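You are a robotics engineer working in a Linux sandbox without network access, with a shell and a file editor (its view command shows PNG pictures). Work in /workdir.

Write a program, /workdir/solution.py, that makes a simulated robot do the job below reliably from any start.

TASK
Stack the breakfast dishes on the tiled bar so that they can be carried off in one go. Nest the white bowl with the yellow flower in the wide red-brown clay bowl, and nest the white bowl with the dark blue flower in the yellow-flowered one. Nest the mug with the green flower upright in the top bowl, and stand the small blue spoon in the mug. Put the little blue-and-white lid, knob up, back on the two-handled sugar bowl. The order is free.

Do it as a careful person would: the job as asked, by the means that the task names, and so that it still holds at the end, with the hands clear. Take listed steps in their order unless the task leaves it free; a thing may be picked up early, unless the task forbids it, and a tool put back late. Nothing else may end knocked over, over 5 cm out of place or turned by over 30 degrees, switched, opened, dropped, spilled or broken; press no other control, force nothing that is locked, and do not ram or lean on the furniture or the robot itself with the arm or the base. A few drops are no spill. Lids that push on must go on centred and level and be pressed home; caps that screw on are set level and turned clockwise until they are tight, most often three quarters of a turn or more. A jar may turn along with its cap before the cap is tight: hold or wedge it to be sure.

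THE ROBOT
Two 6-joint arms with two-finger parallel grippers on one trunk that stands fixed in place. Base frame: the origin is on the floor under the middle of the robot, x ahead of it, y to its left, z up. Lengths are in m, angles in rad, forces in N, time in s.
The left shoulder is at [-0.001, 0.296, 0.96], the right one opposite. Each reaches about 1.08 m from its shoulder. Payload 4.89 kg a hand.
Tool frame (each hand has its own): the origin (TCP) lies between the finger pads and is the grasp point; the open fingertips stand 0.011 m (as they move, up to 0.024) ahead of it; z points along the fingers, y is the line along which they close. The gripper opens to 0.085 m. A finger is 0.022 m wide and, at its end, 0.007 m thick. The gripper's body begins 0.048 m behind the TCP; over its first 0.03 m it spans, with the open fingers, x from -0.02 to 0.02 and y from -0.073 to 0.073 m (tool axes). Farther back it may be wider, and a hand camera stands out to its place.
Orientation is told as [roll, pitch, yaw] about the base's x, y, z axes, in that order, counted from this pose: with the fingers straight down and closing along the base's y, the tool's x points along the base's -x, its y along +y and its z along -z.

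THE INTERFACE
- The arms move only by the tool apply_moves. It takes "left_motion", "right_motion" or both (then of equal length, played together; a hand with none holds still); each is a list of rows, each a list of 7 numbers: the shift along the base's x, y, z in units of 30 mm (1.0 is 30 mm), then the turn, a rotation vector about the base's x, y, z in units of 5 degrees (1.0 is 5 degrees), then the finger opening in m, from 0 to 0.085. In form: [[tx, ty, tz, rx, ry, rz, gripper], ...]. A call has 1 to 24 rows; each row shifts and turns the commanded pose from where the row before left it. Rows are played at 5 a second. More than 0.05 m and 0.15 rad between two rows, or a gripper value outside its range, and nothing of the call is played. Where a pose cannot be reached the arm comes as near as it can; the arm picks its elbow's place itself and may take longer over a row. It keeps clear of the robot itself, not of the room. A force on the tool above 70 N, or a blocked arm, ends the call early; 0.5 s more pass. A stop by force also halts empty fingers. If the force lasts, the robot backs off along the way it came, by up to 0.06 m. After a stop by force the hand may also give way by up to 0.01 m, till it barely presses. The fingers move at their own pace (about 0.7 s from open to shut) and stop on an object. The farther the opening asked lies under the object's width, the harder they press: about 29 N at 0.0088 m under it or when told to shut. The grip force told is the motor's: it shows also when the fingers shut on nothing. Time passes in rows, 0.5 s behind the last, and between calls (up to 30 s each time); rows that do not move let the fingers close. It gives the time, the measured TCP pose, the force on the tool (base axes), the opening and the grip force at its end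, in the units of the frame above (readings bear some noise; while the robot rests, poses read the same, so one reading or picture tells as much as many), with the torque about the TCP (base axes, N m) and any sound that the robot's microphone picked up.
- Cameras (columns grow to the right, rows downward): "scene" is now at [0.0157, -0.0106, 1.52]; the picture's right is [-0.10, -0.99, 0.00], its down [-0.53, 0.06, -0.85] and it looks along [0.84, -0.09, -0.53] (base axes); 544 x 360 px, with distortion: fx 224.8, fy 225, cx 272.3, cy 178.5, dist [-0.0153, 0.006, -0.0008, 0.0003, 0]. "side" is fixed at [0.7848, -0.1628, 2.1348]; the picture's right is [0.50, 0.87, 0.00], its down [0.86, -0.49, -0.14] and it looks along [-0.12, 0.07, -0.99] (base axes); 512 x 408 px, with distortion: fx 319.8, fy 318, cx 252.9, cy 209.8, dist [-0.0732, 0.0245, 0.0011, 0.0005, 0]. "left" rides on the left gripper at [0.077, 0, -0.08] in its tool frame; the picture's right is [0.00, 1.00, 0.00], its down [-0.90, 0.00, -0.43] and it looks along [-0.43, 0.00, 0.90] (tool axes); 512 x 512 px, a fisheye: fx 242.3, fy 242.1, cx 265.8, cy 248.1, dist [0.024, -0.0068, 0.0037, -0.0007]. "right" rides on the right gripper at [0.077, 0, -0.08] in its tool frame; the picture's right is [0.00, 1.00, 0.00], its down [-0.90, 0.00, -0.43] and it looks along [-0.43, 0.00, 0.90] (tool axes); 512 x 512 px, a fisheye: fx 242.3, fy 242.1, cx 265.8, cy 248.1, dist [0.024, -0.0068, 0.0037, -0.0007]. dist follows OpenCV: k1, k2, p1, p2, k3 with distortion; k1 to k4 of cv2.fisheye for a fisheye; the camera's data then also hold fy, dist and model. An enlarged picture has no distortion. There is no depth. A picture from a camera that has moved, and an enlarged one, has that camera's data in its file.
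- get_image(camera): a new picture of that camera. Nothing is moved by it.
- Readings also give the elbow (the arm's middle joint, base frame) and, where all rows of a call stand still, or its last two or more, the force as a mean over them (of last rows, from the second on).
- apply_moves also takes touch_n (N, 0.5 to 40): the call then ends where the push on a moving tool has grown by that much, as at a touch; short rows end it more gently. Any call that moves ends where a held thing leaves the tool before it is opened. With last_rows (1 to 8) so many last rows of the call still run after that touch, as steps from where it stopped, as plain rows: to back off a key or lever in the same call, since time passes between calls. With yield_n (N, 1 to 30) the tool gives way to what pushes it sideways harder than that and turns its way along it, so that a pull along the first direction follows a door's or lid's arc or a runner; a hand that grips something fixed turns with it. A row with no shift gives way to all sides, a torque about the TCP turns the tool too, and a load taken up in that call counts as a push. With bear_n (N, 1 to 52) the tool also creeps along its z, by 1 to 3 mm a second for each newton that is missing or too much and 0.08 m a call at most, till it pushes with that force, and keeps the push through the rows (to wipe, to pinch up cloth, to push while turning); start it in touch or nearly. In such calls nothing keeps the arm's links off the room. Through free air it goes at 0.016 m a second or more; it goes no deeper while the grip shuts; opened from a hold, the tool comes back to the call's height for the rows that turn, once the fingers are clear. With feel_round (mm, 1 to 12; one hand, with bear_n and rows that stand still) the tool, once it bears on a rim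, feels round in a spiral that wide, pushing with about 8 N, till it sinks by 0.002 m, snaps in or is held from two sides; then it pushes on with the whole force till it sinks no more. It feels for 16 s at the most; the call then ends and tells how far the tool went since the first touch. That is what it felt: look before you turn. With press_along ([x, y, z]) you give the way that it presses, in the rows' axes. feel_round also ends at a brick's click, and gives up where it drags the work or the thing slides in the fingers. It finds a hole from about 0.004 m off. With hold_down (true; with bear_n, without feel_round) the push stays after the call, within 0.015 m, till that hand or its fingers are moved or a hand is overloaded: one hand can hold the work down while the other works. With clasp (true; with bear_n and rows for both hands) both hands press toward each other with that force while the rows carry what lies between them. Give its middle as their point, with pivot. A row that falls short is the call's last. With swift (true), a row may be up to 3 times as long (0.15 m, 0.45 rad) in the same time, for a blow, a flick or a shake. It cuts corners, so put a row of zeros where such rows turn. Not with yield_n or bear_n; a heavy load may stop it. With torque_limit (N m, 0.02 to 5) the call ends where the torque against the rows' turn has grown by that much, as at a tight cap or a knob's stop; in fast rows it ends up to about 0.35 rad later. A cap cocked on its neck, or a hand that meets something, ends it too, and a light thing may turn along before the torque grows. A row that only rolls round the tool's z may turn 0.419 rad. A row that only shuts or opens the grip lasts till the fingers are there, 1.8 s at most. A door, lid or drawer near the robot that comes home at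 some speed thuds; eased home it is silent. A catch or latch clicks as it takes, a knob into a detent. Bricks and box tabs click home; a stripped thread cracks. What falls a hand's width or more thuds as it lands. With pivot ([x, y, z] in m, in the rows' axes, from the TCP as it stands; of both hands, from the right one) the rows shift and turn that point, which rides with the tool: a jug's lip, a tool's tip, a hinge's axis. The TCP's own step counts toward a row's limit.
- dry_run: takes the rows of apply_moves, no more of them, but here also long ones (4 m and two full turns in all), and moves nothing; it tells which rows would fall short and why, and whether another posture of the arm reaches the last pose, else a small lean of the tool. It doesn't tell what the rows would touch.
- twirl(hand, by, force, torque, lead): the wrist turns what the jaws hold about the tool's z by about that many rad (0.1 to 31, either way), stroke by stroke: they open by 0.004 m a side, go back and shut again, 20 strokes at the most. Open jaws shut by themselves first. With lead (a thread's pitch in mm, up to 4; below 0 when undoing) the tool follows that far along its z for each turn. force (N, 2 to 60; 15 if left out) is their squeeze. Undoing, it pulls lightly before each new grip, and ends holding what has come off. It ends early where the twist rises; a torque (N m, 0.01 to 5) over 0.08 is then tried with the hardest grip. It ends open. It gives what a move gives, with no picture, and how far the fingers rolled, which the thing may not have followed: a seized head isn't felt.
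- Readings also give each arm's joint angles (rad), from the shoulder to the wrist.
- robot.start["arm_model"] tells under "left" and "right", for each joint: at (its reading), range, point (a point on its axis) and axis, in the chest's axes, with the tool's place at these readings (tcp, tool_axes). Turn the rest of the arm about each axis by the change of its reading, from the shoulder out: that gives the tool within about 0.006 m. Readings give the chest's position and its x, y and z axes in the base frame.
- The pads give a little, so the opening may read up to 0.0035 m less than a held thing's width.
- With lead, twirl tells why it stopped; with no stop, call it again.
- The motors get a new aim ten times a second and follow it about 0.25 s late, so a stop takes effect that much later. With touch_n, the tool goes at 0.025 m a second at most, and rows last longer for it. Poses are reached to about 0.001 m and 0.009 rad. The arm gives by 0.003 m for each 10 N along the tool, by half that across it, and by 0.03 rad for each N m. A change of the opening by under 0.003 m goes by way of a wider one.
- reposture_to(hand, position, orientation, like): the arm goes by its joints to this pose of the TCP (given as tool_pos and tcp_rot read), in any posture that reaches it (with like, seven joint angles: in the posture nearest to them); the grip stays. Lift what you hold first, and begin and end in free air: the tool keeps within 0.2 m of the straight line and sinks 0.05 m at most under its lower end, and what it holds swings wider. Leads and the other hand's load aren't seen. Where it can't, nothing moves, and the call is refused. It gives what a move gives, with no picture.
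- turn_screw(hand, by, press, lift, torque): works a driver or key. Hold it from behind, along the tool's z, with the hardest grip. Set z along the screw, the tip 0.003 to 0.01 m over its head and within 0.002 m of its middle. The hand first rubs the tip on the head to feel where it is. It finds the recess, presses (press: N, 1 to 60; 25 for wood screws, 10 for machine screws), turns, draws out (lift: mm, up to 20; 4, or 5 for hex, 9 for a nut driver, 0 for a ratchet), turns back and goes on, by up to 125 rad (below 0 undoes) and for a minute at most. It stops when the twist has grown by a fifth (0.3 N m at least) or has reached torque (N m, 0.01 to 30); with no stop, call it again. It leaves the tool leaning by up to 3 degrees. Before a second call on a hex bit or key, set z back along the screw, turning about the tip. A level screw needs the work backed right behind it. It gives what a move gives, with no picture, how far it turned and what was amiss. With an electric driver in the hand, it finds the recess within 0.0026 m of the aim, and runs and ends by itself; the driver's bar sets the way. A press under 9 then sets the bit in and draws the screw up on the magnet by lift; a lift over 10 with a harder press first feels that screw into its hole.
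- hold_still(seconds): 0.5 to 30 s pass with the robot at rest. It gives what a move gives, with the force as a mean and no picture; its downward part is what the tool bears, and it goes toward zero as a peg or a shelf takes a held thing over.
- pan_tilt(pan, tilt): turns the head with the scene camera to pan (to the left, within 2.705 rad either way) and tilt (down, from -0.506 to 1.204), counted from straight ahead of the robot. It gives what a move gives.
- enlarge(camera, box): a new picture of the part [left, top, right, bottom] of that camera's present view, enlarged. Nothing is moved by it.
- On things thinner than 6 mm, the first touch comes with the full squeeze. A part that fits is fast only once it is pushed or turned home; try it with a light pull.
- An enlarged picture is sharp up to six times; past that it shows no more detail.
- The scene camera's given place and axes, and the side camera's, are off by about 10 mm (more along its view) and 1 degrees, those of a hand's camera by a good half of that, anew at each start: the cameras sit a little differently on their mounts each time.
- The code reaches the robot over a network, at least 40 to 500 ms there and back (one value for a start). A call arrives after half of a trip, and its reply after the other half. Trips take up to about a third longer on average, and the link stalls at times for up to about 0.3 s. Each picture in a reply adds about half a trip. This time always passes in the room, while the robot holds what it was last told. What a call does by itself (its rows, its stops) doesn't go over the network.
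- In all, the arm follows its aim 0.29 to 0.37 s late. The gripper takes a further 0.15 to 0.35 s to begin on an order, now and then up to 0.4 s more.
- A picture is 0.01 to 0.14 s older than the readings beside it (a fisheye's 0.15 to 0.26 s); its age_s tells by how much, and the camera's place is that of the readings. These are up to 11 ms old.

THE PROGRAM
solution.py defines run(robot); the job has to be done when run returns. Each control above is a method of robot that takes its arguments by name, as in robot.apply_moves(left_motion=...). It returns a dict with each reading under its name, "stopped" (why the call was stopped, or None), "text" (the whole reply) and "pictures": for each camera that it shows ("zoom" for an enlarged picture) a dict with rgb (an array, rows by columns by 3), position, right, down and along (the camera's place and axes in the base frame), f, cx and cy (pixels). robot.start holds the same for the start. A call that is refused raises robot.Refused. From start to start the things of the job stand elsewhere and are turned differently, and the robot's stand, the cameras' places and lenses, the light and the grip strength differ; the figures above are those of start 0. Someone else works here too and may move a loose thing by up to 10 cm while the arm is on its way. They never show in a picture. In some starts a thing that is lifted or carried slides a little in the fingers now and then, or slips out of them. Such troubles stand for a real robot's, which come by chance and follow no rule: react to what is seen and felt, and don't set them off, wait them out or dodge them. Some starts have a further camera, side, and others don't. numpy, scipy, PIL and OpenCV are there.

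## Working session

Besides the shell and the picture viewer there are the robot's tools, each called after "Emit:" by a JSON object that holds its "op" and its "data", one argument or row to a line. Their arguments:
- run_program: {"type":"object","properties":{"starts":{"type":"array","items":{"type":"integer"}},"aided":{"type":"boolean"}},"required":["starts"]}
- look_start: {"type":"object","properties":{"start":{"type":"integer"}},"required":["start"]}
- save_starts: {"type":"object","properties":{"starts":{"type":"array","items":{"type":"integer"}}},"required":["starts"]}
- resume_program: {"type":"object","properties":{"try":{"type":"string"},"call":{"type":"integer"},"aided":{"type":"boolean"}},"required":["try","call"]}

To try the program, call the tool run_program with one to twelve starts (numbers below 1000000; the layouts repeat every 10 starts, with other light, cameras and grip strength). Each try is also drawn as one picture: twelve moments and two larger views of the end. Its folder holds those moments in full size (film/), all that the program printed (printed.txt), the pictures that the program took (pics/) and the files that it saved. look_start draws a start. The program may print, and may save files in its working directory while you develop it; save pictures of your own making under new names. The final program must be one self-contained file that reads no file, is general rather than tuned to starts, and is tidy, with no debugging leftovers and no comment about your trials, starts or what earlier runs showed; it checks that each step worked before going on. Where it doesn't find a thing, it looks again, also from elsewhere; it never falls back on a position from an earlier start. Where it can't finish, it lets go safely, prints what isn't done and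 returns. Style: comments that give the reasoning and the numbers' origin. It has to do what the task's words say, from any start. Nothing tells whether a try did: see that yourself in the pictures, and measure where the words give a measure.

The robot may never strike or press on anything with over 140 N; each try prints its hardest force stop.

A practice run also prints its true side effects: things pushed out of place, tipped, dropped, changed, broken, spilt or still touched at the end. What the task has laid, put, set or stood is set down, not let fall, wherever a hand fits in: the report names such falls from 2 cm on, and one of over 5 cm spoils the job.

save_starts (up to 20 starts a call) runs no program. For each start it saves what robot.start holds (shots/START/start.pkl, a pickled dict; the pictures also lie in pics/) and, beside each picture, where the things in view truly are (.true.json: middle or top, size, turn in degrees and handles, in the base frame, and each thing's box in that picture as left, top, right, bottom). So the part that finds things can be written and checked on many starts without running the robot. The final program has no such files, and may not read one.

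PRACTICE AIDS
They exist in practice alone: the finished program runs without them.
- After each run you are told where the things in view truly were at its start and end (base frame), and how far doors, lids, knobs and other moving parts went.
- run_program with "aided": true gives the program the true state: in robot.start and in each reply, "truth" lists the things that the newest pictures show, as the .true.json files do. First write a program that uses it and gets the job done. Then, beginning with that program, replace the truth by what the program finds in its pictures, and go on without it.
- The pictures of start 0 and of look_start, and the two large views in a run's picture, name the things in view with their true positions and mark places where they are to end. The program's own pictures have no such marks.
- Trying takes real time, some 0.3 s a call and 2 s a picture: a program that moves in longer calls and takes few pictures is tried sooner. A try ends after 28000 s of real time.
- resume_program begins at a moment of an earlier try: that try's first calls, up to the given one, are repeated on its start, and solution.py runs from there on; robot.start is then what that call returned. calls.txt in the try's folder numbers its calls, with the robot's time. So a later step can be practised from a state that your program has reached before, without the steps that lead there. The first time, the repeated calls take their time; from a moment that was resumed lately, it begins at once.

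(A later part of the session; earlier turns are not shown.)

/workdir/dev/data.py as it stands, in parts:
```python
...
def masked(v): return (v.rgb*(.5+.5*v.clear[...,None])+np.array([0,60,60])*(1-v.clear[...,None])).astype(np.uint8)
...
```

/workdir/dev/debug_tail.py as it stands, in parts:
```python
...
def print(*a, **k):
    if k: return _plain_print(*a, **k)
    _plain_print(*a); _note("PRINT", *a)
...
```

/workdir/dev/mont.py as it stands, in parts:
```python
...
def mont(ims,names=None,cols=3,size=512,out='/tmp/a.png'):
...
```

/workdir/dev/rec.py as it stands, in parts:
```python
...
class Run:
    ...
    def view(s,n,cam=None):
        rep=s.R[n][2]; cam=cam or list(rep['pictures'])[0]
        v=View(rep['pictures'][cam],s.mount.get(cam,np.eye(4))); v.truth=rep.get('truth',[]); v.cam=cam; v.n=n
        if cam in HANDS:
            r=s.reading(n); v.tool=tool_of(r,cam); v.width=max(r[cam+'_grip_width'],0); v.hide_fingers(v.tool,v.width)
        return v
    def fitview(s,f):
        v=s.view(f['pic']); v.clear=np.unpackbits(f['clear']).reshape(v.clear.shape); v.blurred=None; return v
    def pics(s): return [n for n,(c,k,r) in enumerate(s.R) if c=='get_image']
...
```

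Emit:
{"op": "run_program", "data": {
  "starts": [42,43,44,45,46,47],
  "aided": true
}}

```text
start 42: the program ran to its end; ended at 1410 s after 490 calls; force stops 0; side effects: none; picture: runs/010_start42/film.png
truly, at the start (base frame, m): talavera bowl middle [0.507, -0.23, 0.969], turned -59.0 degrees; talavera bowl middle [0.962, -0.083, 0.969], turned -95.0 degrees; talavera mug middle [0.464, 0.529, 0.986], turned 123.0 degrees; enamel spoon middle [0.507, 0.696, 0.942], turned 114.0 degrees; talavera mug top [0.473, 0.514, 0.944], turned 123.0 degrees; sugar bowl lid middle [0.733, 0.017, 0.974], turned 123.0 degrees; sugar bowl middle [0.973, 0.247, 0.985], turned 85.0 degrees; clay bowl middle [0.464, 0.099, 0.965], turned 0.0 degrees
truly, at the end (base frame, m): talavera bowl middle [0.463, 0.099, 0.983], turned -59.0 degrees; talavera bowl middle [0.463, 0.101, 0.998], turned -65.0 degrees; talavera mug middle [0.468, 0.117, 1.031], turned 73.0 degrees; enamel spoon middle [0.5, 0.698, 0.942], turned 114.0 degrees; talavera mug top [0.462, 0.1, 0.989], turned 73.0 degrees; sugar bowl lid middle [0.973, 0.248, 1.058], turned 114.0 degrees; sugar bowl middle [0.973, 0.247, 0.985], turned 85.0 degrees
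Setback: the left hand fell short of its path.
Setback: the left hand fell short of its path.
Looking round for the lid.
Setback: the left hand fell short of its path.
Setback: the left hand fell short of its path.
Looking round for the lid.
Looking round for the mug.
Looking round for the mug.
Looking round for the mug.
Looking round for the mug.
Looking round for the mug.
Setback: the spoon would not go into the mug.
Looking round for the spoon.
Looking round for the mug.
Looking round for the mug.
Looking round for the mug.
Looking round for the mug.
Looking round for the mug.
Setback: the spoon would not go into the mug.
Looking round for the spoon.
Looking round for the mug.
Looking round for the mug.
Looking round for the mug.
Looking round for the mug.
Looking round for the mug.
Setback: the spoon would not go into the mug.
Looking round for the spoon.
Looking round for the mug.
Looking round for the mug.
Looking round for the mug.
Looking round for the mug.
Looking round for the mug.
Setback: the spoon would not go into the mug.
Looking round for the spoon.
Looking round for the mug.
Looking round for the mug.
Looking round for the mug.
Looking round for the mug.
Looking round for the mug.
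Setback: the spoon would not go into the mug.
Looking round for the spoon.
Looking round for the mug.
Looking round for the mug.
Looking round for the mug.
Looking round for the mug.
Looking round for the mug.
Setback: the spoon would not go into the mug.
Looking round for the spoon.
Done: yellow-flowered bowl to clay bowl.
Done: blue-flowered bowl to yellow-flowered bowl.
Done: lid to sugar bowl.
Done: mug to blue-flowered bowl.
NOT done: spoon to mug.

start 43: the program ran to its end; ended at 717 s after 278 calls; force stops 0; side effects: none; picture: runs/010_start43/film.png
truly, at the start (base frame, m): talavera bowl middle [0.625, -0.32, 0.969], turned -5.0 degrees; talavera bowl middle [1.04, -0.299, 0.969], turned 51.0 degrees; talavera mug middle [0.688, 0.18, 0.986], turned -45.0 degrees; enamel spoon middle [0.588, 0.431, 0.942], turned 176.0 degrees; talavera mug top [0.676, 0.192, 0.944], turned -45.0 degrees; sugar bowl lid middle [0.931, -0.096, 0.974], turned -102.0 degrees; sugar bowl middle [0.973, 0.194, 0.985], turned 167.0 degrees; clay bowl middle [0.664, -0.113, 0.965], turned -83.0 degrees
truly, at the end (base frame, m): talavera bowl middle [0.665, -0.113, 0.983], turned 5.0 degrees; talavera bowl middle [0.669, -0.116, 0.998], turned 72.0 degrees; talavera mug middle [0.674, -0.132, 1.031], turned -73.0 degrees; enamel spoon middle [0.736, 0.325, 0.942], turned 175.0 degrees; talavera mug top [0.669, -0.116, 0.989], turned -73.0 degrees; sugar bowl lid middle [0.928, -0.095, 0.974], turned -106.0 degrees; sugar bowl middle [0.973, 0.16, 0.985], turned 164.0 degrees
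Setback: the left hand fell short of its path.
Setback: the left hand fell short of its path.
Looking round for the lid.
Setback: the left hand has no clear way.
Looking round for the lid.
Setback: the left hand has no clear way.
Looking round for the lid.
Setback: the left hand has no clear way.
Looking round for the lid.
Setback: the left hand fell short of its path.
Setback: the left hand fell short of its path.
Looking round for the lid.
Looking round for the mug.
Looking round for the mug.
Looking round for the mug.
Looking round for the mug.
Looking round for the mug.
Setback: the spoon would not go into the mug.
Looking round for the spoon.
Setback: stopped in row 13 (left hand): the held thing left the tool; the commanded pose is now the measured one.
Looking round for the spoon.
Setback: no hand can take the spoon to its place.
Setback: no hand can take the spoon to its place.
Setback: no hand can take the spoon to its place.
Setback: no hand can take the spoon to its place.
Done: yellow-flowered bowl to clay bowl.
Done: blue-flowered bowl to yellow-flowered bowl.
NOT done: lid to sugar bowl.
Done: mug to blue-flowered bowl.
NOT done: spoon to mug.

start 44: the program ran to its end; ended at 1581 s after 540 calls; force stops 0; side effects: none; picture: runs/010_start44/film.png
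truly, at the start (base frame, m): talavera bowl middle [0.533, -0.268, 0.969], turned -125.0 degrees; talavera bowl middle [0.839, -0.201, 0.969], turned 94.0 degrees; talavera mug middle [0.563, 0.283, 0.986], turned 35.0 degrees; enamel spoon middle [0.523, 0.51, 0.942], turned -76.0 degrees; talavera mug top [0.549, 0.273, 0.944], turned 35.0 degrees; sugar bowl lid middle [0.804, -0.005, 0.974], turned -98.0 degrees; sugar bowl middle [0.897, 0.159, 0.985], turned -142.0 degrees; clay bowl middle [0.506, -0.02, 0.965], turned -90.0 degrees
truly, at the end (base frame, m): talavera bowl middle [0.505, -0.019, 0.983], turned -106.0 degrees; talavera bowl middle [0.504, -0.021, 0.998], turned 114.0 degrees; talavera mug middle [0.52, -0.019, 1.032], turned 5.0 degrees; enamel spoon middle [0.527, 0.511, 0.942], turned -76.0 degrees; talavera mug top [0.503, -0.02, 0.99], turned 5.0 degrees; sugar bowl lid middle [0.803, -0.005, 0.974], turned -98.0 degrees; sugar bowl middle [0.897, 0.159, 0.985], turned -142.0 degrees
Looking round for the yellow-flowered bowl.
Setback: the left hand fell short of its path.
Setback: the left hand fell short of its path.
Looking round for the lid.
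Setback: the left hand fell short of its path.
Setback: the left hand fell short of its path.
Looking round for the lid.
Setback: the lid is not near its last place.
Setback: the left hand fell short of its path.
Setback: the left hand fell short of its path.
Looking round for the lid.
Looking round for the mug.
Looking round for the mug.
Looking round for the mug.
Looking round for the mug.
Looking round for the mug.
Setback: the spoon would not go into the mug.
Looking round for the spoon.
Looking round for the mug.
Looking round for the mug.
Looking round for the mug.
Looking round for the mug.
Looking round for the mug.
Setback: the spoon would not go into the mug.
Looking round for the spoon.
Looking round for the mug.
Looking round for the mug.
Looking round for the mug.
Looking round for the mug.
Looking round for the mug.
Setback: the spoon would not go into the mug.
Looking round for the spoon.
Looking round for the mug.
Looking round for the mug.
Looking round for the mug.
Looking round for the mug.
Looking round for the mug.
Setback: the spoon would not go into the mug.
Looking round for the spoon.
Looking round for the mug.
Looking round for the mug.
Looking round for the mug.
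Looking round for the mug.
Looking round for the mug.
Setback: the spoon would not go into the mug.
Looking round for the spoon.
Looking round for the mug.
Looking round for the mug.
Looking round for the mug.
Looking round for the mug.
Looking round for the mug.
Setback: the spoon would not go into the mug.
Looking round for the spoon.
Done: yellow-flowered bowl to clay bowl.
Done: blue-flowered bowl to yellow-flowered bowl.
NOT done: lid to sugar bowl.
Done: mug to blue-flowered bowl.
NOT done: spoon to mug.

start 45: the program ran to its end; ended at 937 s after 306 calls; force stops 0; side effects: talavera mug tipped; picture: runs/010_start45/film.png
truly, at the start (base frame, m): talavera bowl middle [0.638, -0.335, 0.969], turned 97.0 degrees; talavera bowl middle [0.958, -0.366, 0.969], turned -159.0 degrees; talavera mug middle [0.447, 0.32, 0.986], turned -169.0 degrees; enamel spoon middle [0.632, 0.292, 0.942], turned -135.0 degrees; talavera mug top [0.464, 0.323, 0.944], turned -169.0 degrees; sugar bowl lid middle [0.851, -0.161, 0.974], turned 122.0 degrees; sugar bowl middle [0.936, 0.116, 0.985], turned -51.0 degrees; clay bowl middle [0.588, -0.115, 0.965], turned -105.0 degrees
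truly, at the end (base frame, m): talavera bowl middle [0.589, -0.116, 0.983], turned 117.0 degrees; talavera bowl middle [0.59, -0.115, 0.998], turned -139.0 degrees; talavera mug middle [0.406, 0.211, 0.969], turned 140.0 degrees; enamel spoon middle [0.632, 0.292, 0.942], turned -135.0 degrees; talavera mug top [0.445, 0.233, 0.977], turned 140.0 degrees; sugar bowl lid middle [0.848, -0.123, 0.974], turned 127.0 degrees; sugar bowl middle [0.924, 0.081, 0.985], turned -49.0 degrees
Setback: the left hand fell short of its path.
Setback: the left hand fell short of its path.
Looking round for the lid.
Setback: stopped in row 8 (right hand): the held thing left the tool; the commanded pose is now the measured one.
Looking round for the lid.
Setback: the left hand has no clear way.
Looking round for the lid.
Setback: the lid is not near its last place.
Setback: the left hand has no clear way.
Looking round for the lid.
Setback: stopped in row 8 (left hand): the held thing left the tool; the commanded pose is now the measured one.
Looking round for the mug.
Setback: the mug is not near its last place.
Setback: the mug is nowhere to be seen.
Setback: the mug is nowhere to be seen.
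Setback: the mug is nowhere to be seen.
Setback: the mug is nowhere to be seen.
Done: yellow-flowered bowl to clay bowl.
Done: blue-flowered bowl to yellow-flowered bowl.
NOT done: lid to sugar bowl.
NOT done: mug to blue-flowered bowl.
NOT done: spoon to mug.

start 46: the program ran to its end; ended at 1264 s after 477 calls; force stops 0; side effects: none; picture: runs/010_start46/film.png
truly, at the start (base frame, m): talavera bowl middle [0.614, -0.274, 0.969], turned -98.0 degrees; talavera bowl middle [0.819, -0.217, 0.969], turned 13.0 degrees; talavera mug middle [0.473, 0.281, 0.986], turned 152.0 degrees; enamel spoon middle [0.63, 0.297, 0.942], turned -88.0 degrees; talavera mug top [0.488, 0.273, 0.944], turned 152.0 degrees; sugar bowl lid middle [0.827, -0.002, 0.974], turned 171.0 degrees; sugar bowl middle [0.97, 0.138, 0.985], turned 97.0 degrees; clay bowl middle [0.563, -0.023, 0.965], turned -4.0 degrees; ceramic elephant middle [0.811, 0.503, 1.041], turned -66.0 degrees
truly, at the end (base frame, m): talavera bowl middle [0.563, -0.023, 0.983], turned -78.0 degrees; talavera bowl middle [0.565, -0.023, 0.998], turned 33.0 degrees; talavera mug middle [0.556, -0.009, 1.031], turned 122.0 degrees; enamel spoon middle [0.566, -0.033, 1.046], turned 99.0 degrees; talavera mug top [0.565, -0.023, 0.989], turned 122.0 degrees; sugar bowl lid middle [0.827, -0.003, 0.974], turned 171.0 degrees; sugar bowl middle [0.964, 0.133, 0.985], turned 96.0 degrees
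Setback: the left hand fell short of its path.
Setback: the left hand fell short of its path.
Looking round for the lid.
Setback: the left hand fell short of its path.
Setback: the left hand fell short of its path.
Looking round for the lid.
Setback: the left hand fell short of its path.
Setback: the left hand fell short of its path.
Looking round for the lid.
Setback: the lid is not near its last place.
Looking round for the mug.
Looking round for the mug.
Looking round for the mug.
Looking round for the mug.
Looking round for the mug.
Setback: the spoon would not go into the mug.
Looking round for the spoon.
Looking round for the mug.
Looking round for the mug.
Looking round for the mug.
Looking round for the mug.
Looking round for the mug.
Setback: the spoon would not go into the mug.
Looking round for the spoon.
Looking round for the mug.
Looking round for the mug.
Looking round for the mug.
Looking round for the mug.
Looking round for the mug.
Setback: the spoon would not go into the mug.
Looking round for the spoon.
Looking round for the mug.
Looking round for the mug.
Looking round for the mug.
Looking round for the mug.
Looking round for the mug.
Setback: the spoon would not go into the mug.
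Looking round for the spoon.
Looking round for the mug.
Looking round for the mug.
Looking round for the mug.
Looking round for the mug.
Looking round for the mug.
Setback: the spoon would not go into the mug.
Looking round for the spoon.
Looking round for the mug.
Done: yellow-flowered bowl to clay bowl.
Done: blue-flowered bowl to yellow-flowered bowl.
NOT done: lid to sugar bowl.
Done: mug to blue-flowered bowl.
Done: spoon to mug.

start 47: the program ran to its end; ended at 619 s after 254 calls; force stops 0; side effects: none; picture: runs/010_start47/film.png
truly, at the start (base frame, m): talavera bowl middle [0.614, -0.355, 0.969], turned -128.0 degrees; talavera bowl middle [0.907, -0.256, 0.969], turned -47.0 degrees; talavera mug middle [0.465, 0.274, 0.986], turned 98.0 degrees; enamel spoon middle [0.47, 0.499, 0.942], turned 42.0 degrees; talavera mug top [0.467, 0.257, 0.944], turned 98.0 degrees; sugar bowl lid middle [0.894, -0.052, 0.974], turned 11.0 degrees; sugar bowl middle [0.949, 0.131, 0.985], turned 173.0 degrees; clay bowl middle [0.514, -0.092, 0.965], turned 80.0 degrees
truly, at the end (base frame, m): talavera bowl middle [0.514, -0.093, 0.983], turned -98.0 degrees; talavera bowl middle [0.514, -0.093, 0.998], turned -27.0 degrees; talavera mug middle [0.521, -0.076, 1.031], turned 68.0 degrees; enamel spoon middle [0.51, -0.102, 1.048], turned 72.0 degrees; talavera mug top [0.514, -0.093, 0.989], turned 68.0 degrees; sugar bowl lid middle [0.896, -0.046, 0.974], turned 17.0 degrees; sugar bowl middle [0.949, 0.131, 0.985], turned 173.0 degrees
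Setback: the left hand fell short of its path.
Setback: the left hand fell short of its path.
Looking round for the lid.
Setback: the left hand has no clear way.
Looking round for the lid.
Setback: the lid is not near its last place.
Setback: stopped in row 8 (left hand): the held thing left the tool; the commanded pose is now the measured one.
Looking round for the lid.
Setback: the fingers could not be set round the lid.
Looking round for the mug.
Looking round for the mug.
Looking round for the mug.
Looking round for the mug.
Done: yellow-flowered bowl to clay bowl.
Done: blue-flowered bowl to yellow-flowered bowl.
NOT done: lid to sugar bowl.
Done: mug to blue-flowered bowl.
Done: spoon to mug.
```

```bash
cd /workdir; grep -n "HOLD lid" runs/010_start42/trace.txt | head -3; n=$(grep -n "HOLD lid" runs/010_start42/trace.txt | head -1 | cut -d: -f1); sed -n "$n,+42p" runs/010_start42/trace.txt | cut -c1-190; grep -h "PRESS\|cpu" runs/010_start4*/trace.txt
```

```text
76:[ 67 192.4] HOLD lid left lean 35 joints [0.4 0.5 1.6 2.7 1.6 0. ]
112:[ 97 262.6] HOLD lid left lean 35 joints [ 0.2  0.5  1.4  2.2  1.  -1.1]
146:[125 324.5] HOLD lid left lean 35 joints [0.5 0.7 1.2 2.1 2.1 1.2]
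[ 67 192.4] HOLD lid left lean 35 joints [0.4 0.5 1.6 2.7 1.6 0. ]
[ 68 197.6] right 14 rows  [0.3327, -0.2032, 1.299] F [-0.13, -0.53, 0.07] T [-0.01, 0.0, 0.01] w 0.011 0.0  
[ 69 201.0] right 13 rows  [0.3008, -0.4201, 1.2997] F [-0.29, -0.33, -0.05] T [0.01, 0.02, 0.02] w 0.011 0.0  
[ 70 206.2] left 20 rows  [0.6854, 0.033, 1.0771] F [0.41, -0.22, 0.02] T [-0.03, 0.01, 0.04] w 0.0606 0.0  
[ 71 206.2]   fit sight lid 0.66 at [0.7319 0.0171 0.94  ] tilt 0.0 ERR [-1.1  0.1  0. ] truetilt 0
[ 72 209.1] left 8 rows  [0.7063, 0.0263, 1.049] F [0.05, -0.12, -0.1] T [-0.01, -0.03, 0.02] w 0.0606 0.2  
[ 73 210.5] left 3 rows  [0.704, 0.0279, 1.0504] F [-0.29, 0.11, -0.06] T [-0.01, 0.03, -0.04] w 0.0606 0.1  
[ 74 213.3] left 10 rows 2.5 [0.7259, 0.0201, 1.0184] F [0.18, 0.04, -0.07] T [-0.02, -0.02, 0.02] w 0.0606 0.0  
[ 75 213.3]   fit sight lid 0.65 at [0.732  0.0174 0.94  ] tilt 0.0 ERR [-1.   0.4  0. ] truetilt 0
[ 76 215.8] left 3 rows  [0.7259, 0.0201, 1.0187] F [-0.24, 0.07, 0.4] T [-0.07, 0.03, -0.02] w 0.0357 39.1  
[ 77 218.2] left 8 rows  [0.7259, 0.0204, 1.0576] F [-0.19, 0.01, -1.31] T [0.0, 0.02, 0.02] w 0.0357 39.3  
[ 78 218.2]   fit look lid 0.93 at [0.7324 0.0184 0.9787] tilt 0.2 ERR [-0.7  0.4 -0.3] truetilt 0
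[ 79 223.8] left 17 rows  [0.9627, 0.2446, 1.1353] F [0.53, 0.24, -0.92] T [-0.04, -0.03, 0.04] w 0.0357 38.9  
[ 80 223.8]   fit look lid 0.82 at [0.969  0.2448 1.0564] tilt 0.4 ERR [-0.8  0.9 -0.6] truetilt 0
[ 80 223.8]   fit sight sugar 0.74 at [0.9718 0.2469 0.94  ] tilt 0.0 ERR [-1.2 -0.1  0. ] truetilt 0
[ 81 226.1] left 3 rows  [0.9655, 0.2456, 1.1341] F [-0.02, -0.03, -1.41] T [-0.02, 0.0, -0.01] w 0.0357 39.5  
[ 82 228.1] left 6 rows 2 [0.9659, 0.2465, 1.1166] F [0.07, -0.03, -1.16] T [0.03, 0.01, 0.02] w 0.0357 38.4  
[ 83 228.1]   fit look lid 0.82 at [0.9728 0.2469 1.0374] tilt 0.1 ERR [-1.2  0.9 -0.6] truetilt 0
[ 83 228.1]   fit sight sugar 0.72 at [0.9717 0.247  0.94  ] tilt 0.0 ERR [-1.3 -0.   0. ] truetilt 0
[ 84 230.5] left 3 rows  [0.9648, 0.2472, 1.1142] F [-0.12, 0.0, -1.19] T [-0.01, 0.02, -0.01] w 0.0357 38.8  
[ 85 233.1] left 15 rows 1.7 [0.9648, 0.247, 1.103] F [-0.2, -0.2, 0.4] T [0.01, 0.06, 0.01] w 0.0357 38.8 stopped in row 10 (left hand): the force on the tool changed by as much as was aske
[ 85 233.1] LOWER lid True high -0.2 spin 20 droop 0.3
[ 86 236.9] left 15 rows 20 [0.9644, 0.2467, 1.1028] F [3.08, 0.36, 15.47] T [0.05, -0.17, 0.0] w 0.0357 39.5  
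[ 86 236.9] PRINT Setback: the left hand fell short of its path.
[ 87 242.8] left 22 rows  [0.7269, 0.0209, 1.0473] F [0.23, 0.17, -1.53] T [-0.04, -0.01, 0.01] w 0.0357 38.3  
[ 87 242.8] PRINT Setback: the left hand fell short of its path.
[ 88 244.8] left 3 rows  [0.7245, 0.0192, 1.0589] F [-0.04, 0.23, -1.01] T [-0.02, 0.03, 0.02] w 0.0357 38.9  
[ 89 249.0] left 17 rows 2 [0.7246, 0.0182, 1.0298] F [0.03, 0.4, -0.94] T [0.02, -0.02, -0.04] w 0.0357 38.8  
[ 90 251.1] left 17 rows 2 [0.7248, 0.0191, 1.019] F [0.7, 0.2, -0.6] T [0.05, 0.0, 0.0] w 0.0357 38.6 stopped in row 7 (left hand): the force on the tool changed by as much as was asked; th
[ 91 253.5] left 5 rows  [0.7248, 0.0192, 1.019] F [0.03, -0.05, 0.06] T [0.01, -0.01, 0.04] w 0.057 0.1  
[ 92 255.9] left 8 rows  [0.7117, 0.0239, 1.0393] F [0.1, 0.09, 0.33] T [0.02, 0.0, -0.04] w 0.057 0.0  
[ 93 257.9] left 6 rows  [0.6862, 0.0331, 1.0754] F [-0.57, 0.24, 0.05] T [0.0, 0.01, 0.01] w 0.0565 0.0  
[ 93 257.9] PRINT Looking round for the lid.
[ 94 260.1] left 5 rows  [0.6853, 0.034, 1.1552] F [0.0, -0.08, 0.43] T [0.02, 0.06, 0.01] w 0.0567 0.1  
[ 96 262.6] left 5 rows  [0.6855, 0.1235, 1.1563] F [-0.35, 0.67, 0.08] T [-0.01, 0.01, -0.02] w 0.0564 0.0  
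[ 97 262.6]   fit search lid 0.64 at [0.7312 0.016  0.94  ] tilt 0.0 ERR [-0.8  0.   0. ] truetilt 0
[ 97 262.6] HOLD lid left lean 35 joints [ 0.2  0.5  1.4  2.2  1.  -1.1]
[ 98 268.7] left 12 rows  [0.724, 0.0623, 1.0765] F [0.26, -0.38, -0.39] T [0.01, 0.02, 0.0] w 0.0603 0.0  
[ 99 268.7]   fit sight lid 0.63 at [0.7317 0.0165 0.94  ] tilt 0.0 ERR [-0.3  0.5  0. ] truetilt 0
[100 271.5] left 8 rows  [0.7262, 0.0453, 1.0497] F [0.0, 0.02, -0.15] T [0.02, -0.01, -0.01] w 0.0603 0.0  
[101 272.9] left 3 rows  [0.7266, 0.0467, 1.0508] F [0.03, -0.22, -0.09] T [0.01, -0.02, 0.01] w 0.0603 0.0  
[102 275.9] left 11 rows 2.5 [0.7303, 0.0227, 1.0182] F [-0.03, 0.06, -0.21] T [0.01, 0.01, -0.04] w 0.0603 0.1  
[103 275.9]   fit sight lid 0.64 at [0.7321 0.0164 0.94  ] tilt 0.0 ERR [0.1 0.4 0. ] truetilt 0
[141 360.3] PRESS -0.2
[490 1409.4] cpu 623 MB 473
[278 717.3] cpu 245 MB 470
[540 1581.0] cpu 666 MB 467
[306 937.1] cpu 425 MB 494
[477 1263.9] cpu 507 MB 481
[254 619.4] cpu 217 MB 470
```

```bash
cd /workdir && for s in 43 45 47; do echo == $s; grep -B4 -A1 "PRINT Setback: stopped in row" runs/010_start$s/trace.txt | cut -c1-200; done; echo; n=$(grep -n "HOLD spoon" runs/010_start44/trace.txt | head -1 | cut -d: -f1); sed -n "$n,+34p" runs/010_start44/trace.txt | cut -c1-150
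```

```text
== 43
[267 693.2] left 3 rows  [0.6388, 0.4303, 0.9644] F [-0.11, 0.16, 0.18] T [0.0, -0.01, 0.0] w 0.0109 21.0  
[268 695.8] left 8 rows  [0.6392, 0.4298, 1.0036] F [0.23, -0.33, 0.0] T [0.0, 0.0, -0.02] w 0.0109 21.0  
[269 695.8]   fit look spoon 0.90 at [0.5878 0.4344 0.9806] tilt 0.4 ERR [-0.2  1.4  1.6] truetilt 0
[270 699.8] left 16 rows  [0.6663, 0.2659, 1.2058] F [-0.3, -0.1, 0.1] T [0.01, -0.05, -0.03] w 0.0001 15.1 stopped in row 13 (left hand): the held thing left the tool; the commanded pose is now the 
[270 699.8] PRINT Setback: stopped in row 13 (left hand): the held thing left the tool; the commanded pose is now the measured one.
[271 701.9] left 3 rows  [0.6663, 0.2671, 1.2055] F [-0.03, 0.11, -0.07] T [0.0, -0.01, 0.03] w 0.026 0.1  
== 45
[105 293.3] right 3 rows  [0.8423, -0.1619, 1.0162] F [0.14, -0.02, 0.22] T [0.01, 0.04, 0.02] w 0.036 37.6  
[106 295.8] right 8 rows  [0.8432, -0.162, 1.0562] F [-0.14, -0.11, -1.19] T [-0.05, -0.02, 0.03] w 0.036 37.4  
[107 295.8]   fit look lid 0.92 at [ 0.8534 -0.1572  0.9807] tilt 1.7 ERR [0.1 0.7 0.7] truetilt 0
[108 299.2] right 16 rows  [0.8661, -0.0869, 1.1586] F [-1.6, -0.9, 0.7] T [0.04, 0.02, 0.01] w 0.0001 29.5 stopped in row 8 (right hand): the held thing left the tool; the commanded pose is now the 
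[108 299.2] PRINT Setback: stopped in row 8 (right hand): the held thing left the tool; the commanded pose is now the measured one.
[109 301.5] right 3 rows  [0.867, -0.0875, 1.1581] F [-0.03, 0.13, -0.17] T [-0.02, 0.0, 0.0] w 0.0595 0.2  
--
[189 487.1] left 3 rows  [0.4459, 0.2912, 1.0324] F [0.53, 0.64, 1.08] T [0.26, -0.29, 0.02] w 0.0047 35.6  
[190 489.5] left 8 rows  [0.4465, 0.291, 1.0716] F [-0.16, 0.07, -2.58] T [-0.09, 0.06, 0.0] w 0.0047 36.0  
[191 489.5]   fit look mug 0.89 at [0.4653 0.3218 0.9807] tilt 0.3 ERR [2.2 1.9 1.7] truetilt 2
[192 494.0] left 21 rows  [0.4752, 0.1793, 1.1739] F [0.6, 1.2, -1.4] T [-0.04, -0.02, 0.04] w 0.0001 30.5 stopped in row 8 (left hand): the held thing left the tool; the commanded pose is now the  
[192 494.0] PRINT Setback: stopped in row 8 (left hand): the held thing left the tool; the commanded pose is now the measured one.
[193 496.0] left 3 rows  [0.4753, 0.1793, 1.1739] F [0.07, 0.22, -0.01] T [0.04, 0.02, -0.03] w 0.032 0.0  
== 47
[143 346.9]   fit sight lid 0.64 at [ 0.8962 -0.0483  0.94  ] tilt 0.0 ERR [3.2 1.7 0. ] truetilt 0
[144 348.5] left 3 rows  [0.8861, -0.0522, 1.0152] F [0.08, 0.25, -0.19] T [0.0, 0.01, 0.04] w 0.061 0.1  
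[145 350.5] left 3 rows  [0.8861, -0.0524, 1.0153] F [0.05, 0.02, -0.02] T [0.02, 0.01, 0.0] w 0.0354 26.3  
[146 352.7] left 8 rows  [0.8866, -0.0513, 1.0549] F [0.13, -0.35, -0.14] T [-0.01, 0.0, 0.01] w 0.0 19.1 stopped in row 8 (left hand): the held thing left the tool; the commanded pose is now the  
[146 352.7] PRINT Setback: stopped in row 8 (left hand): the held thing left the tool; the commanded pose is now the measured one.
[147 354.8] left 3 rows  [0.8867, -0.0512, 1.055] F [0.06, -0.03, -0.16] T [0.0, -0.01, 0.0] w 0.0605 0.1  

[206 501.6] HOLD spoon left lean 28 joints [-0.8  0.1  2.   1.8  1.2  1. ]
[207 508.2] left 15 rows  [0.4856, 0.2756, 1.1503] F [0.18, 0.44, 0.14] T [0.02, 0.0, 0.01] w 0.0263 0.0  
[208 512.1] left 15 rows  [0.5021, 0.5938, 1.0244] F [0.16, 0.64, -0.48] T [-0.02, 0.01, 0.0] w 0.0263 0.1  
[209 512.1]   fit sight spoon 0.95 at [0.5237 0.5092 0.94  ] tilt 0.0 ERR [ 0.7 -0.8 -0. ] truetilt 0
[210 515.0] left 7 rows  [0.5068, 0.579, 1.0024] F [0.13, -0.38, -0.33] T [0.03, 0.01, 0.04] w 0.0263 0.1  
[211 517.8] left 10 rows 2.5 [0.5113, 0.5628, 0.9723] F [0.04, 0.51, 0.33] T [0.0, -0.02, 0.01] w 0.0263 0.1  
[212 517.8]   fit sight spoon 0.95 at [0.5237 0.5092 0.94  ] tilt 0.0 ERR [ 0.7 -0.8 -0. ] truetilt 0
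[213 519.9] left 3 rows  [0.5108, 0.5604, 0.9701] F [-0.03, -0.26, 0.01] T [0.03, 0.0, -0.01] w 0.0263 0.1  
[214 522.0] left 13 rows 2 [0.5106, 0.5616, 0.9663] F [0.1, -0.1, 1.4] T [0.05, 0.0, 0.03] w 0.0263 0.1 stopped in row 7 (left hand): the force on the
[215 524.1] left 3 rows  [0.5107, 0.5617, 0.9667] F [0.3, -0.03, 0.99] T [0.02, -0.03, 0.01] w 0.0101 27.8  
[216 526.5] left 8 rows  [0.511, 0.5618, 1.005] F [-0.03, 0.06, 0.06] T [0.03, -0.01, -0.02] w 0.0101 28.0  
[217 526.5]   fit look spoon 0.93 at [0.5242 0.5089 0.978 ] tilt 0.1 ERR [ 0.2 -1.1  0. ] truetilt 0
[218 532.6] left 20 rows  [0.5317, 0.2588, 1.2117] F [0.03, -0.1, -0.1] T [0.03, -0.02, 0.01] w 0.0101 27.6  
[219 537.3] left 19 rows  [0.5557, -0.0643, 1.2098] F [0.03, -0.21, 0.01] T [0.0, 0.01, -0.02] w 0.0101 27.9  
[220 537.3]   fit look spoon 0.92 at [ 0.541  -0.0512  1.153 ] tilt 45.3 ERR [-0.   0.7 -0.6] truetilt 45
[220 537.3]   fit sight mug 0.30 at [ 0.5025 -0.0193  0.9878] tilt 1.0 ERR [-0.5  0.6  1.8] truetilt 1
[220 537.3] PRINT Looking round for the mug.
[221 540.7] left 6 rows  [0.5574, -0.0644, 1.2918] F [-0.18, -0.2, 0.16] T [0.0, -0.02, -0.03] w 0.0101 28.0  
[222 540.7]   fit look spoon 0.91 at [ 0.5428 -0.0514  1.2354] tilt 44.8 ERR [0.7 0.5 0.9] truetilt 45
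[223 544.0] left 6 rows  [0.5536, 0.0264, 1.2893] F [-0.16, 0.04, -0.37] T [-0.02, -0.03, 0.02] w 0.0101 27.7  
[224 544.0]   fit look spoon 0.92 at [0.5392 0.0394 1.2328] tilt 45.0 ERR [0.1 0.3 0.2] truetilt 45
[224 544.0]   fit search mug 0.54 at [ 0.503  -0.0207  0.9878] tilt 0.0 ERR [-0.  -0.7  1.8] truetilt 1
[224 544.0]   fit locate mug 0.55 at [ 0.5042 -0.0199  0.986 ] tilt 1.3 ERR [ 1.1 -0.  -0. ] truetilt 1
[225 558.6] left 9 rows  [0.549, -0.0734, 1.2091] F [0.15, -0.42, -0.59] T [0.04, -0.03, -0.01] w 0.0101 27.6  
[226 558.6]   fit look spoon 0.92 at [ 0.5368 -0.0583  1.1526] tilt 45.7 ERR [0.9 0.8 0. ] truetilt 45
[226 558.6]   fit sight mug 0.35 at [ 0.5043 -0.0198  0.986 ] tilt 1.3 ERR [ 1.2  0.1 -0. ] truetilt 1
[226 558.6] PRINT Looking round for the mug.
[227 562.4] left 6 rows  [0.5488, -0.0761, 1.2882] F [-0.05, 0.1, 0.12] T [-0.03, -0.01, 0.0] w 0.0101 28.0  
[228 562.4]   fit look spoon 0.91 at [ 0.5365 -0.0609  1.2314] tilt 46.2 ERR [ 0.5  1.2 -0.2] truetilt 45
[229 565.7] left 6 rows  [0.5481, 0.0168, 1.2881] F [0.01, 0.3, -0.57] T [0.01, -0.03, -0.01] w 0.0101 28.3  
[230 565.7]   fit look spoon 0.92 at [0.5356 0.0321 1.231 ] tilt 46.9 ERR [-0.4  1.2 -0.6] truetilt 45
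[230 565.7]   fit locate mug 0.53 at [ 0.5044 -0.0202  0.9863] tilt 1.1 ERR [ 1.4 -0.3  0.3] truetilt 1
[231 580.0] left 8 rows  [0.5491, -0.0759, 1.209] F [0.22, -0.02, -0.63] T [0.0, 0.0, 0.02] w 0.0101 27.8  
[232 580.0]   fit look spoon 0.92 at [ 0.5354 -0.0581  1.153 ] tilt 44.8 ERR [-0.5  1.9  0.4] truetilt 43
[232 580.0]   fit sight mug 0.37 at [ 0.5045 -0.0202  0.9863] tilt 1.1 ERR [ 1.4 -0.2  0.3] truetilt 1
```

```bash
cd /workdir && grep -h "LOWER\|SEATED\|standing" runs/010_start4*/trace.txt | grep -v "LOWER lid" | cut -d']' -f2- | sort | cut -c1-110; grep -h "ornaments\|mount" runs/010_start4*/trace.txt | cut -d']' -f2-
```

```text
   standing 0.00 at [ 0.4814 -0.0131  1.0536] tilt 63.0 ERR [ -43.4 -523.5  112.5] truetilt 0
   standing 0.00 at [ 0.4819 -0.0131  1.0532] tilt 62.9 ERR [ -43.9 -525.5  112.1] truetilt 0
   standing 0.00 at [ 0.4819 -0.0138  1.0533] tilt 63.4 ERR [ -41.9 -526.1  112.2] truetilt 0
   standing 0.00 at [ 0.4822 -0.013   1.0523] tilt 62.8 ERR [ -42.7 -524.3  111.2] truetilt 0
   standing 0.00 at [ 0.4822 -0.0132  1.0533] tilt 63.0 ERR [ -41.6 -523.6  112.2] truetilt 0
   standing 0.00 at [ 0.4822 -0.0133  1.0539] tilt 63.3 ERR [ -42.6 -524.6  112.8] truetilt 0
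   standing 0.00 at [ 0.5428 -0.0279  1.053 ] tilt 63.5 ERR [ -90.5 -320.5  111.9] truetilt 0
   standing 0.00 at [ 0.5434 -0.016   1.0539] tilt 62.8 ERR [ -86.4 -313.3  112.8] truetilt 0
   standing 0.00 at [ 0.544  -0.0157  1.054 ] tilt 63.2 ERR [ -85.8 -311.1  112.9] truetilt 0
   standing 0.00 at [ 0.5441 -0.0153  1.0539] tilt 63.8 ERR [ -87.7 -309.7  112.8] truetilt 0
   standing 0.00 at [ 0.5442 -0.0158  1.0548] tilt 63.5 ERR [ -84.6 -313.1  113.7] truetilt 0
   standing 0.00 at [ 0.6465 -0.1095  1.0535] tilt 61.9 ERR [  59.9 -542.6  112.5] truetilt 0
   standing 0.00 at [ 0.6465 -0.1095  1.0535] tilt 61.9 ERR [ -88.1 -435.6  112.5] truetilt 0
   standing 0.00 at [0.4395 0.0956 1.0544] tilt 62.7 ERR [ -60.8 -601.9  113.3] truetilt 0
   standing 0.00 at [0.4395 0.0962 1.0523] tilt 62.8 ERR [ -62.8 -600.4  111.2] truetilt 0
   standing 0.00 at [0.4396 0.0962 1.0529] tilt 63.3 ERR [ -58.7 -602.4  111.8] truetilt 0
   standing 0.00 at [0.4441 0.1146 1.0527] tilt 62.6 ERR [ -60.2 -584.1  111.6] truetilt 0
   standing 0.00 at [0.4443 0.1149 1.0522] tilt 62.6 ERR [ -61.  -582.8  111.1] truetilt 0
   standing 0.00 at [0.4447 0.1146 1.0515] tilt 62.9 ERR [ -58.7 -584.   110.4] truetilt 0
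   standing 0.76 at [ 0.5101 -0.1078  1.0529] tilt 60.3 ERR [ 0.7 -4.2  5.9] truetilt 76
   standing 0.83 at [ 0.5705 -0.0428  1.0542] tilt 61.9 ERR [ 4.8 -8.   9.1] truetilt 55
 LOWER blue True high 1.9 spin 20 droop 8.4
 LOWER blue True high 2.6 spin 20 droop 9.2
 LOWER blue True high 3.5 spin 20 droop 4.5
 LOWER blue True high 4.3 spin 20 droop 5.3
 LOWER blue True high 4.7 spin 30 droop 5.1
 LOWER blue True high 6.4 spin 20 droop 4.8
 LOWER mug True high -2.3 spin 330 droop 2.2
 LOWER mug True high -2.4 spin 340 droop 2.6
 LOWER mug True high 0.6 spin 310 droop 2.3
 LOWER mug True high 0.6 spin 330 droop 3.5
 LOWER mug True high 3.0 spin 330 droop 2.0
 LOWER spoon True high -3.7 spin 100 droop 0.9
 LOWER spoon True high -6.9 spin 80 droop 0.8
 LOWER yellow True high 0.2 spin 20 droop 6.4
 LOWER yellow True high 0.2 spin 20 droop 7.9
 LOWER yellow True high 0.8 spin 0 droop 2.4
 LOWER yellow True high 1.2 spin 30 droop 1.1
 LOWER yellow True high 1.4 spin 10 droop 2.0
 LOWER yellow True high 1.4 spin 20 droop 5.6
 SEATED blue True [ 0.5 -0.3  0. ] 0.1
 SEATED blue True [ 1.2 -1.   0.5] 0.3
 SEATED blue True [ 2.6 -0.7  0.1] 0.2
 SEATED blue True [ 2.9 -2.1  0.5] 0.3
 SEATED blue True [-0.3  1.5 -0.2] 0.3
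 SEATED blue True [-0.3 -0.4  0.1] 0.2
 SEATED blue True [-1.3  1.4 -0.4] 0.2
 SEATED blue True [-1.9 -0.4 -0.4] 0.2
 SEATED blue True [-2.1 -1.   0. ] 0.1
 SEATED blue True [-2.3  2.2 -0.2] 0.3
 SEATED blue True [1.6 0.6 0.5] 0.5
 SEATED lid True [ 0.1  1.  -0.1] 0.2
 SEATED mug True [ 5.7 -3.5  0.9] 0.5
 SEATED mug True [-0.1  0.6  1.6] 0.5
 SEATED mug True [-0.9  0.7  0. ] 1.0
 SEATED mug True [-1.5 -1.1  1.8] 1.6
 SEATED mug True [-2.1  1.7  2.3] 1.0
 SEATED mug True [0.2 1.  1. ] 1.0
 SEATED mug True [0.6 1.  1.2] 0.2
 SEATED spoon True [  8.6 -20.4  14.4] 61.9
 SEATED spoon True [  8.8 -18.6  12.3] 60.3
 SEATED yellow True [ 0.  -0.5  0.5] 0.2
 SEATED yellow True [ 0.5 -0.8  0.5] 0.2
 SEATED yellow True [ 0.8 -0.3  0.9] 0.2
 SEATED yellow True [-0.1  0.1  0.4] 0.2
 SEATED yellow True [-0.1  0.8  1. ] 0.2
 SEATED yellow True [-0.1 -0.2  0.4] 0.2
 SEATED yellow True [-0.3 -0.1  0.9] 0.2
 SEATED yellow True [-0.7  0.3  0.3] 0.4
 SEATED yellow True [-1.4  1.1  0.5] 0.3
 SEATED yellow True [-1.5 -0.3  0.3] 0.4
 SEATED yellow True [0.1 0.8 0.5] 0.3
 SEATED yellow True [0.2 0.9 1. ] 0.2
 mount [-0.5  1.5 -0.7 -0.9  2.4 -4.3] 8
 mount [ 0.4 -0.6  2.8 -8.1  4.3 -0.3] 6
 ornaments 57 [0.66 0.48] [[0.76 0.82 0.15 1.17 1.49]]
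 mount [-1.1 -4.2 -8.  -9.4 -9.1 -9.2] 8
 mount [-4.8 -1.4  1.1  0.8 -1.7 -7.3] 6
 ornaments 76 [0.75 0.3 ] [[0.91  0.715 0.15  1.17  1.49 ]]
 mount [ -0.2  -5.2   7.    5.    0.5 -12.1] 8
 mount [-1.8  2.3 -0.3  0.6 -5.8  1.3] 6
 ornaments 62 [0.66 0.42] [[0.825 0.86  0.15  1.17  1.49 ]]
 mount [-2.6 -0.2  8.8  4.5 -6.1  6.6] 8
 mount [  0.6   2.5 -10.   -3.5   1.3  -6.2] 6
 ornaments 72 [0.75 0.33] []
 mount [-1.9  0.   3.4 -1.   3.   6.8] 8
 mount [ 0.3  3.7 19.9  2.5 -1.  -4.4] 6
 ornaments 73 [0.72 0.36] [[0.99 0.91 0.15 1.17 1.49]]
 mount [ 3.1  1.  -2.9 16.2  6.6 16.6] 8
 mount [-5.2 -1.7  0.2  1.6 -7.4 -2.1] 6
 ornaments 80 [0.69 0.42] [[0.86 0.87 0.15 1.17 1.49]]
```

```bash
cd /workdir && cat > /tmp/e6.py <<'EOF'
import sys; sys.path.insert(0,'/workdir/dev')
from rec import *
ims=[];names=[]
for s in (42,43,44,46,47):
    r=Run(f'010_start{s}')
    fs=[f for f in r.F if f['caller']=='sight' and f['name']=='mug' and r.view(f['pic']).width<.02]
    print(s,[round(f['like'],2) for f in fs])
    f=fs[0]; v=r.fitview(f); ims.append(np.uint8(np.clip((masked(v)*.3+v.rgb*.7)*1.2,0,255))); names.append(f"{s} {f['like']:.2f}")
r=Run('010_start47'); v=r.view(r.pics()[-1]); ims.append(v.rgb); names.append('47 end')
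mont(ims,names,cols=3,size=450)
ims=[];names=[]
for s in (43,45,46):
    r=Run(f'010_start{s}')
    for n in r.pics()[:3]+r.pics()[12:13]:
        v=r.view(n); light,rg,b=np.moveaxis(cv2.GaussianBlur(v.colour,(0,0),.7),-1,0); m=(rg < -0.02) & (b < -0.45 * light - 0.04)
        im=v.rgb.copy(); im[m]=(0,255,0); ims.append(im); names.append(f'{s} {n}')
mont(ims,names,cols=4,size=400,out='/tmp/b.png')
EOF
python /tmp/e6.py
```

```text
42 [np.float64(0.33), np.float64(0.37), np.float64(0.39), np.float64(0.37), np.float64(0.39), np.float64(0.36), np.float64(0.33), np.float64(0.34), np.float64(0.31), np.float64(0.35), np.float64(0.31), np.float64(0.39), np.float64(0.4), np.float64(0.39), np.float64(0.39), np.float64(0.36), np.float64(0.34), np.float64(0.36), np.float64(0.35), np.float64(0.34), np.float64(0.35), np.float64(0.35), np.float64(0.32), np.float64(0.31), np.float64(0.31), np.float64(0.22), np.float64(0.3), np.float64(0.35), np.float64(0.37), np.float64(0.36)]
43 [np.float64(0.37), np.float64(0.39), np.float64(0.4), np.float64(0.41), np.float64(0.39)]
44 [np.float64(0.3), np.float64(0.35), np.float64(0.37), np.float64(0.38), np.float64(0.37), np.float64(0.35), np.float64(0.42), np.float64(0.39), np.float64(0.42), np.float64(0.42), np.float64(0.41), np.float64(0.41), np.float64(0.37), np.float64(0.37), np.float64(0.38), np.float64(0.34), np.float64(0.35), np.float64(0.31), np.float64(0.34), np.float64(0.35), np.float64(0.38), np.float64(0.31), np.float64(0.35), np.float64(0.36), np.float64(0.37), np.float64(0.39), np.float64(0.4), np.float64(0.39), np.float64(0.4), np.float64(0.37)]
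46 [np.float64(0.42), np.float64(0.4), np.float64(0.4), np.float64(0.4), np.float64(0.4), np.float64(0.4), np.float64(0.41), np.float64(0.38), np.float64(0.38), np.float64(0.4), np.float64(0.41), np.float64(0.41), np.float64(0.41), np.float64(0.41), np.float64(0.4), np.float64(0.33), np.float64(0.36), np.float64(0.34), np.float64(0.33), np.float64(0.34), np.float64(0.36), np.float64(0.38), np.float64(0.38), np.float64(0.38), np.float64(0.4), np.float64(0.42), np.float64(0.48)]
47 [np.float64(0.41), np.float64(0.38), np.float64(0.3), np.float64(0.41), np.float64(0.47)]
```

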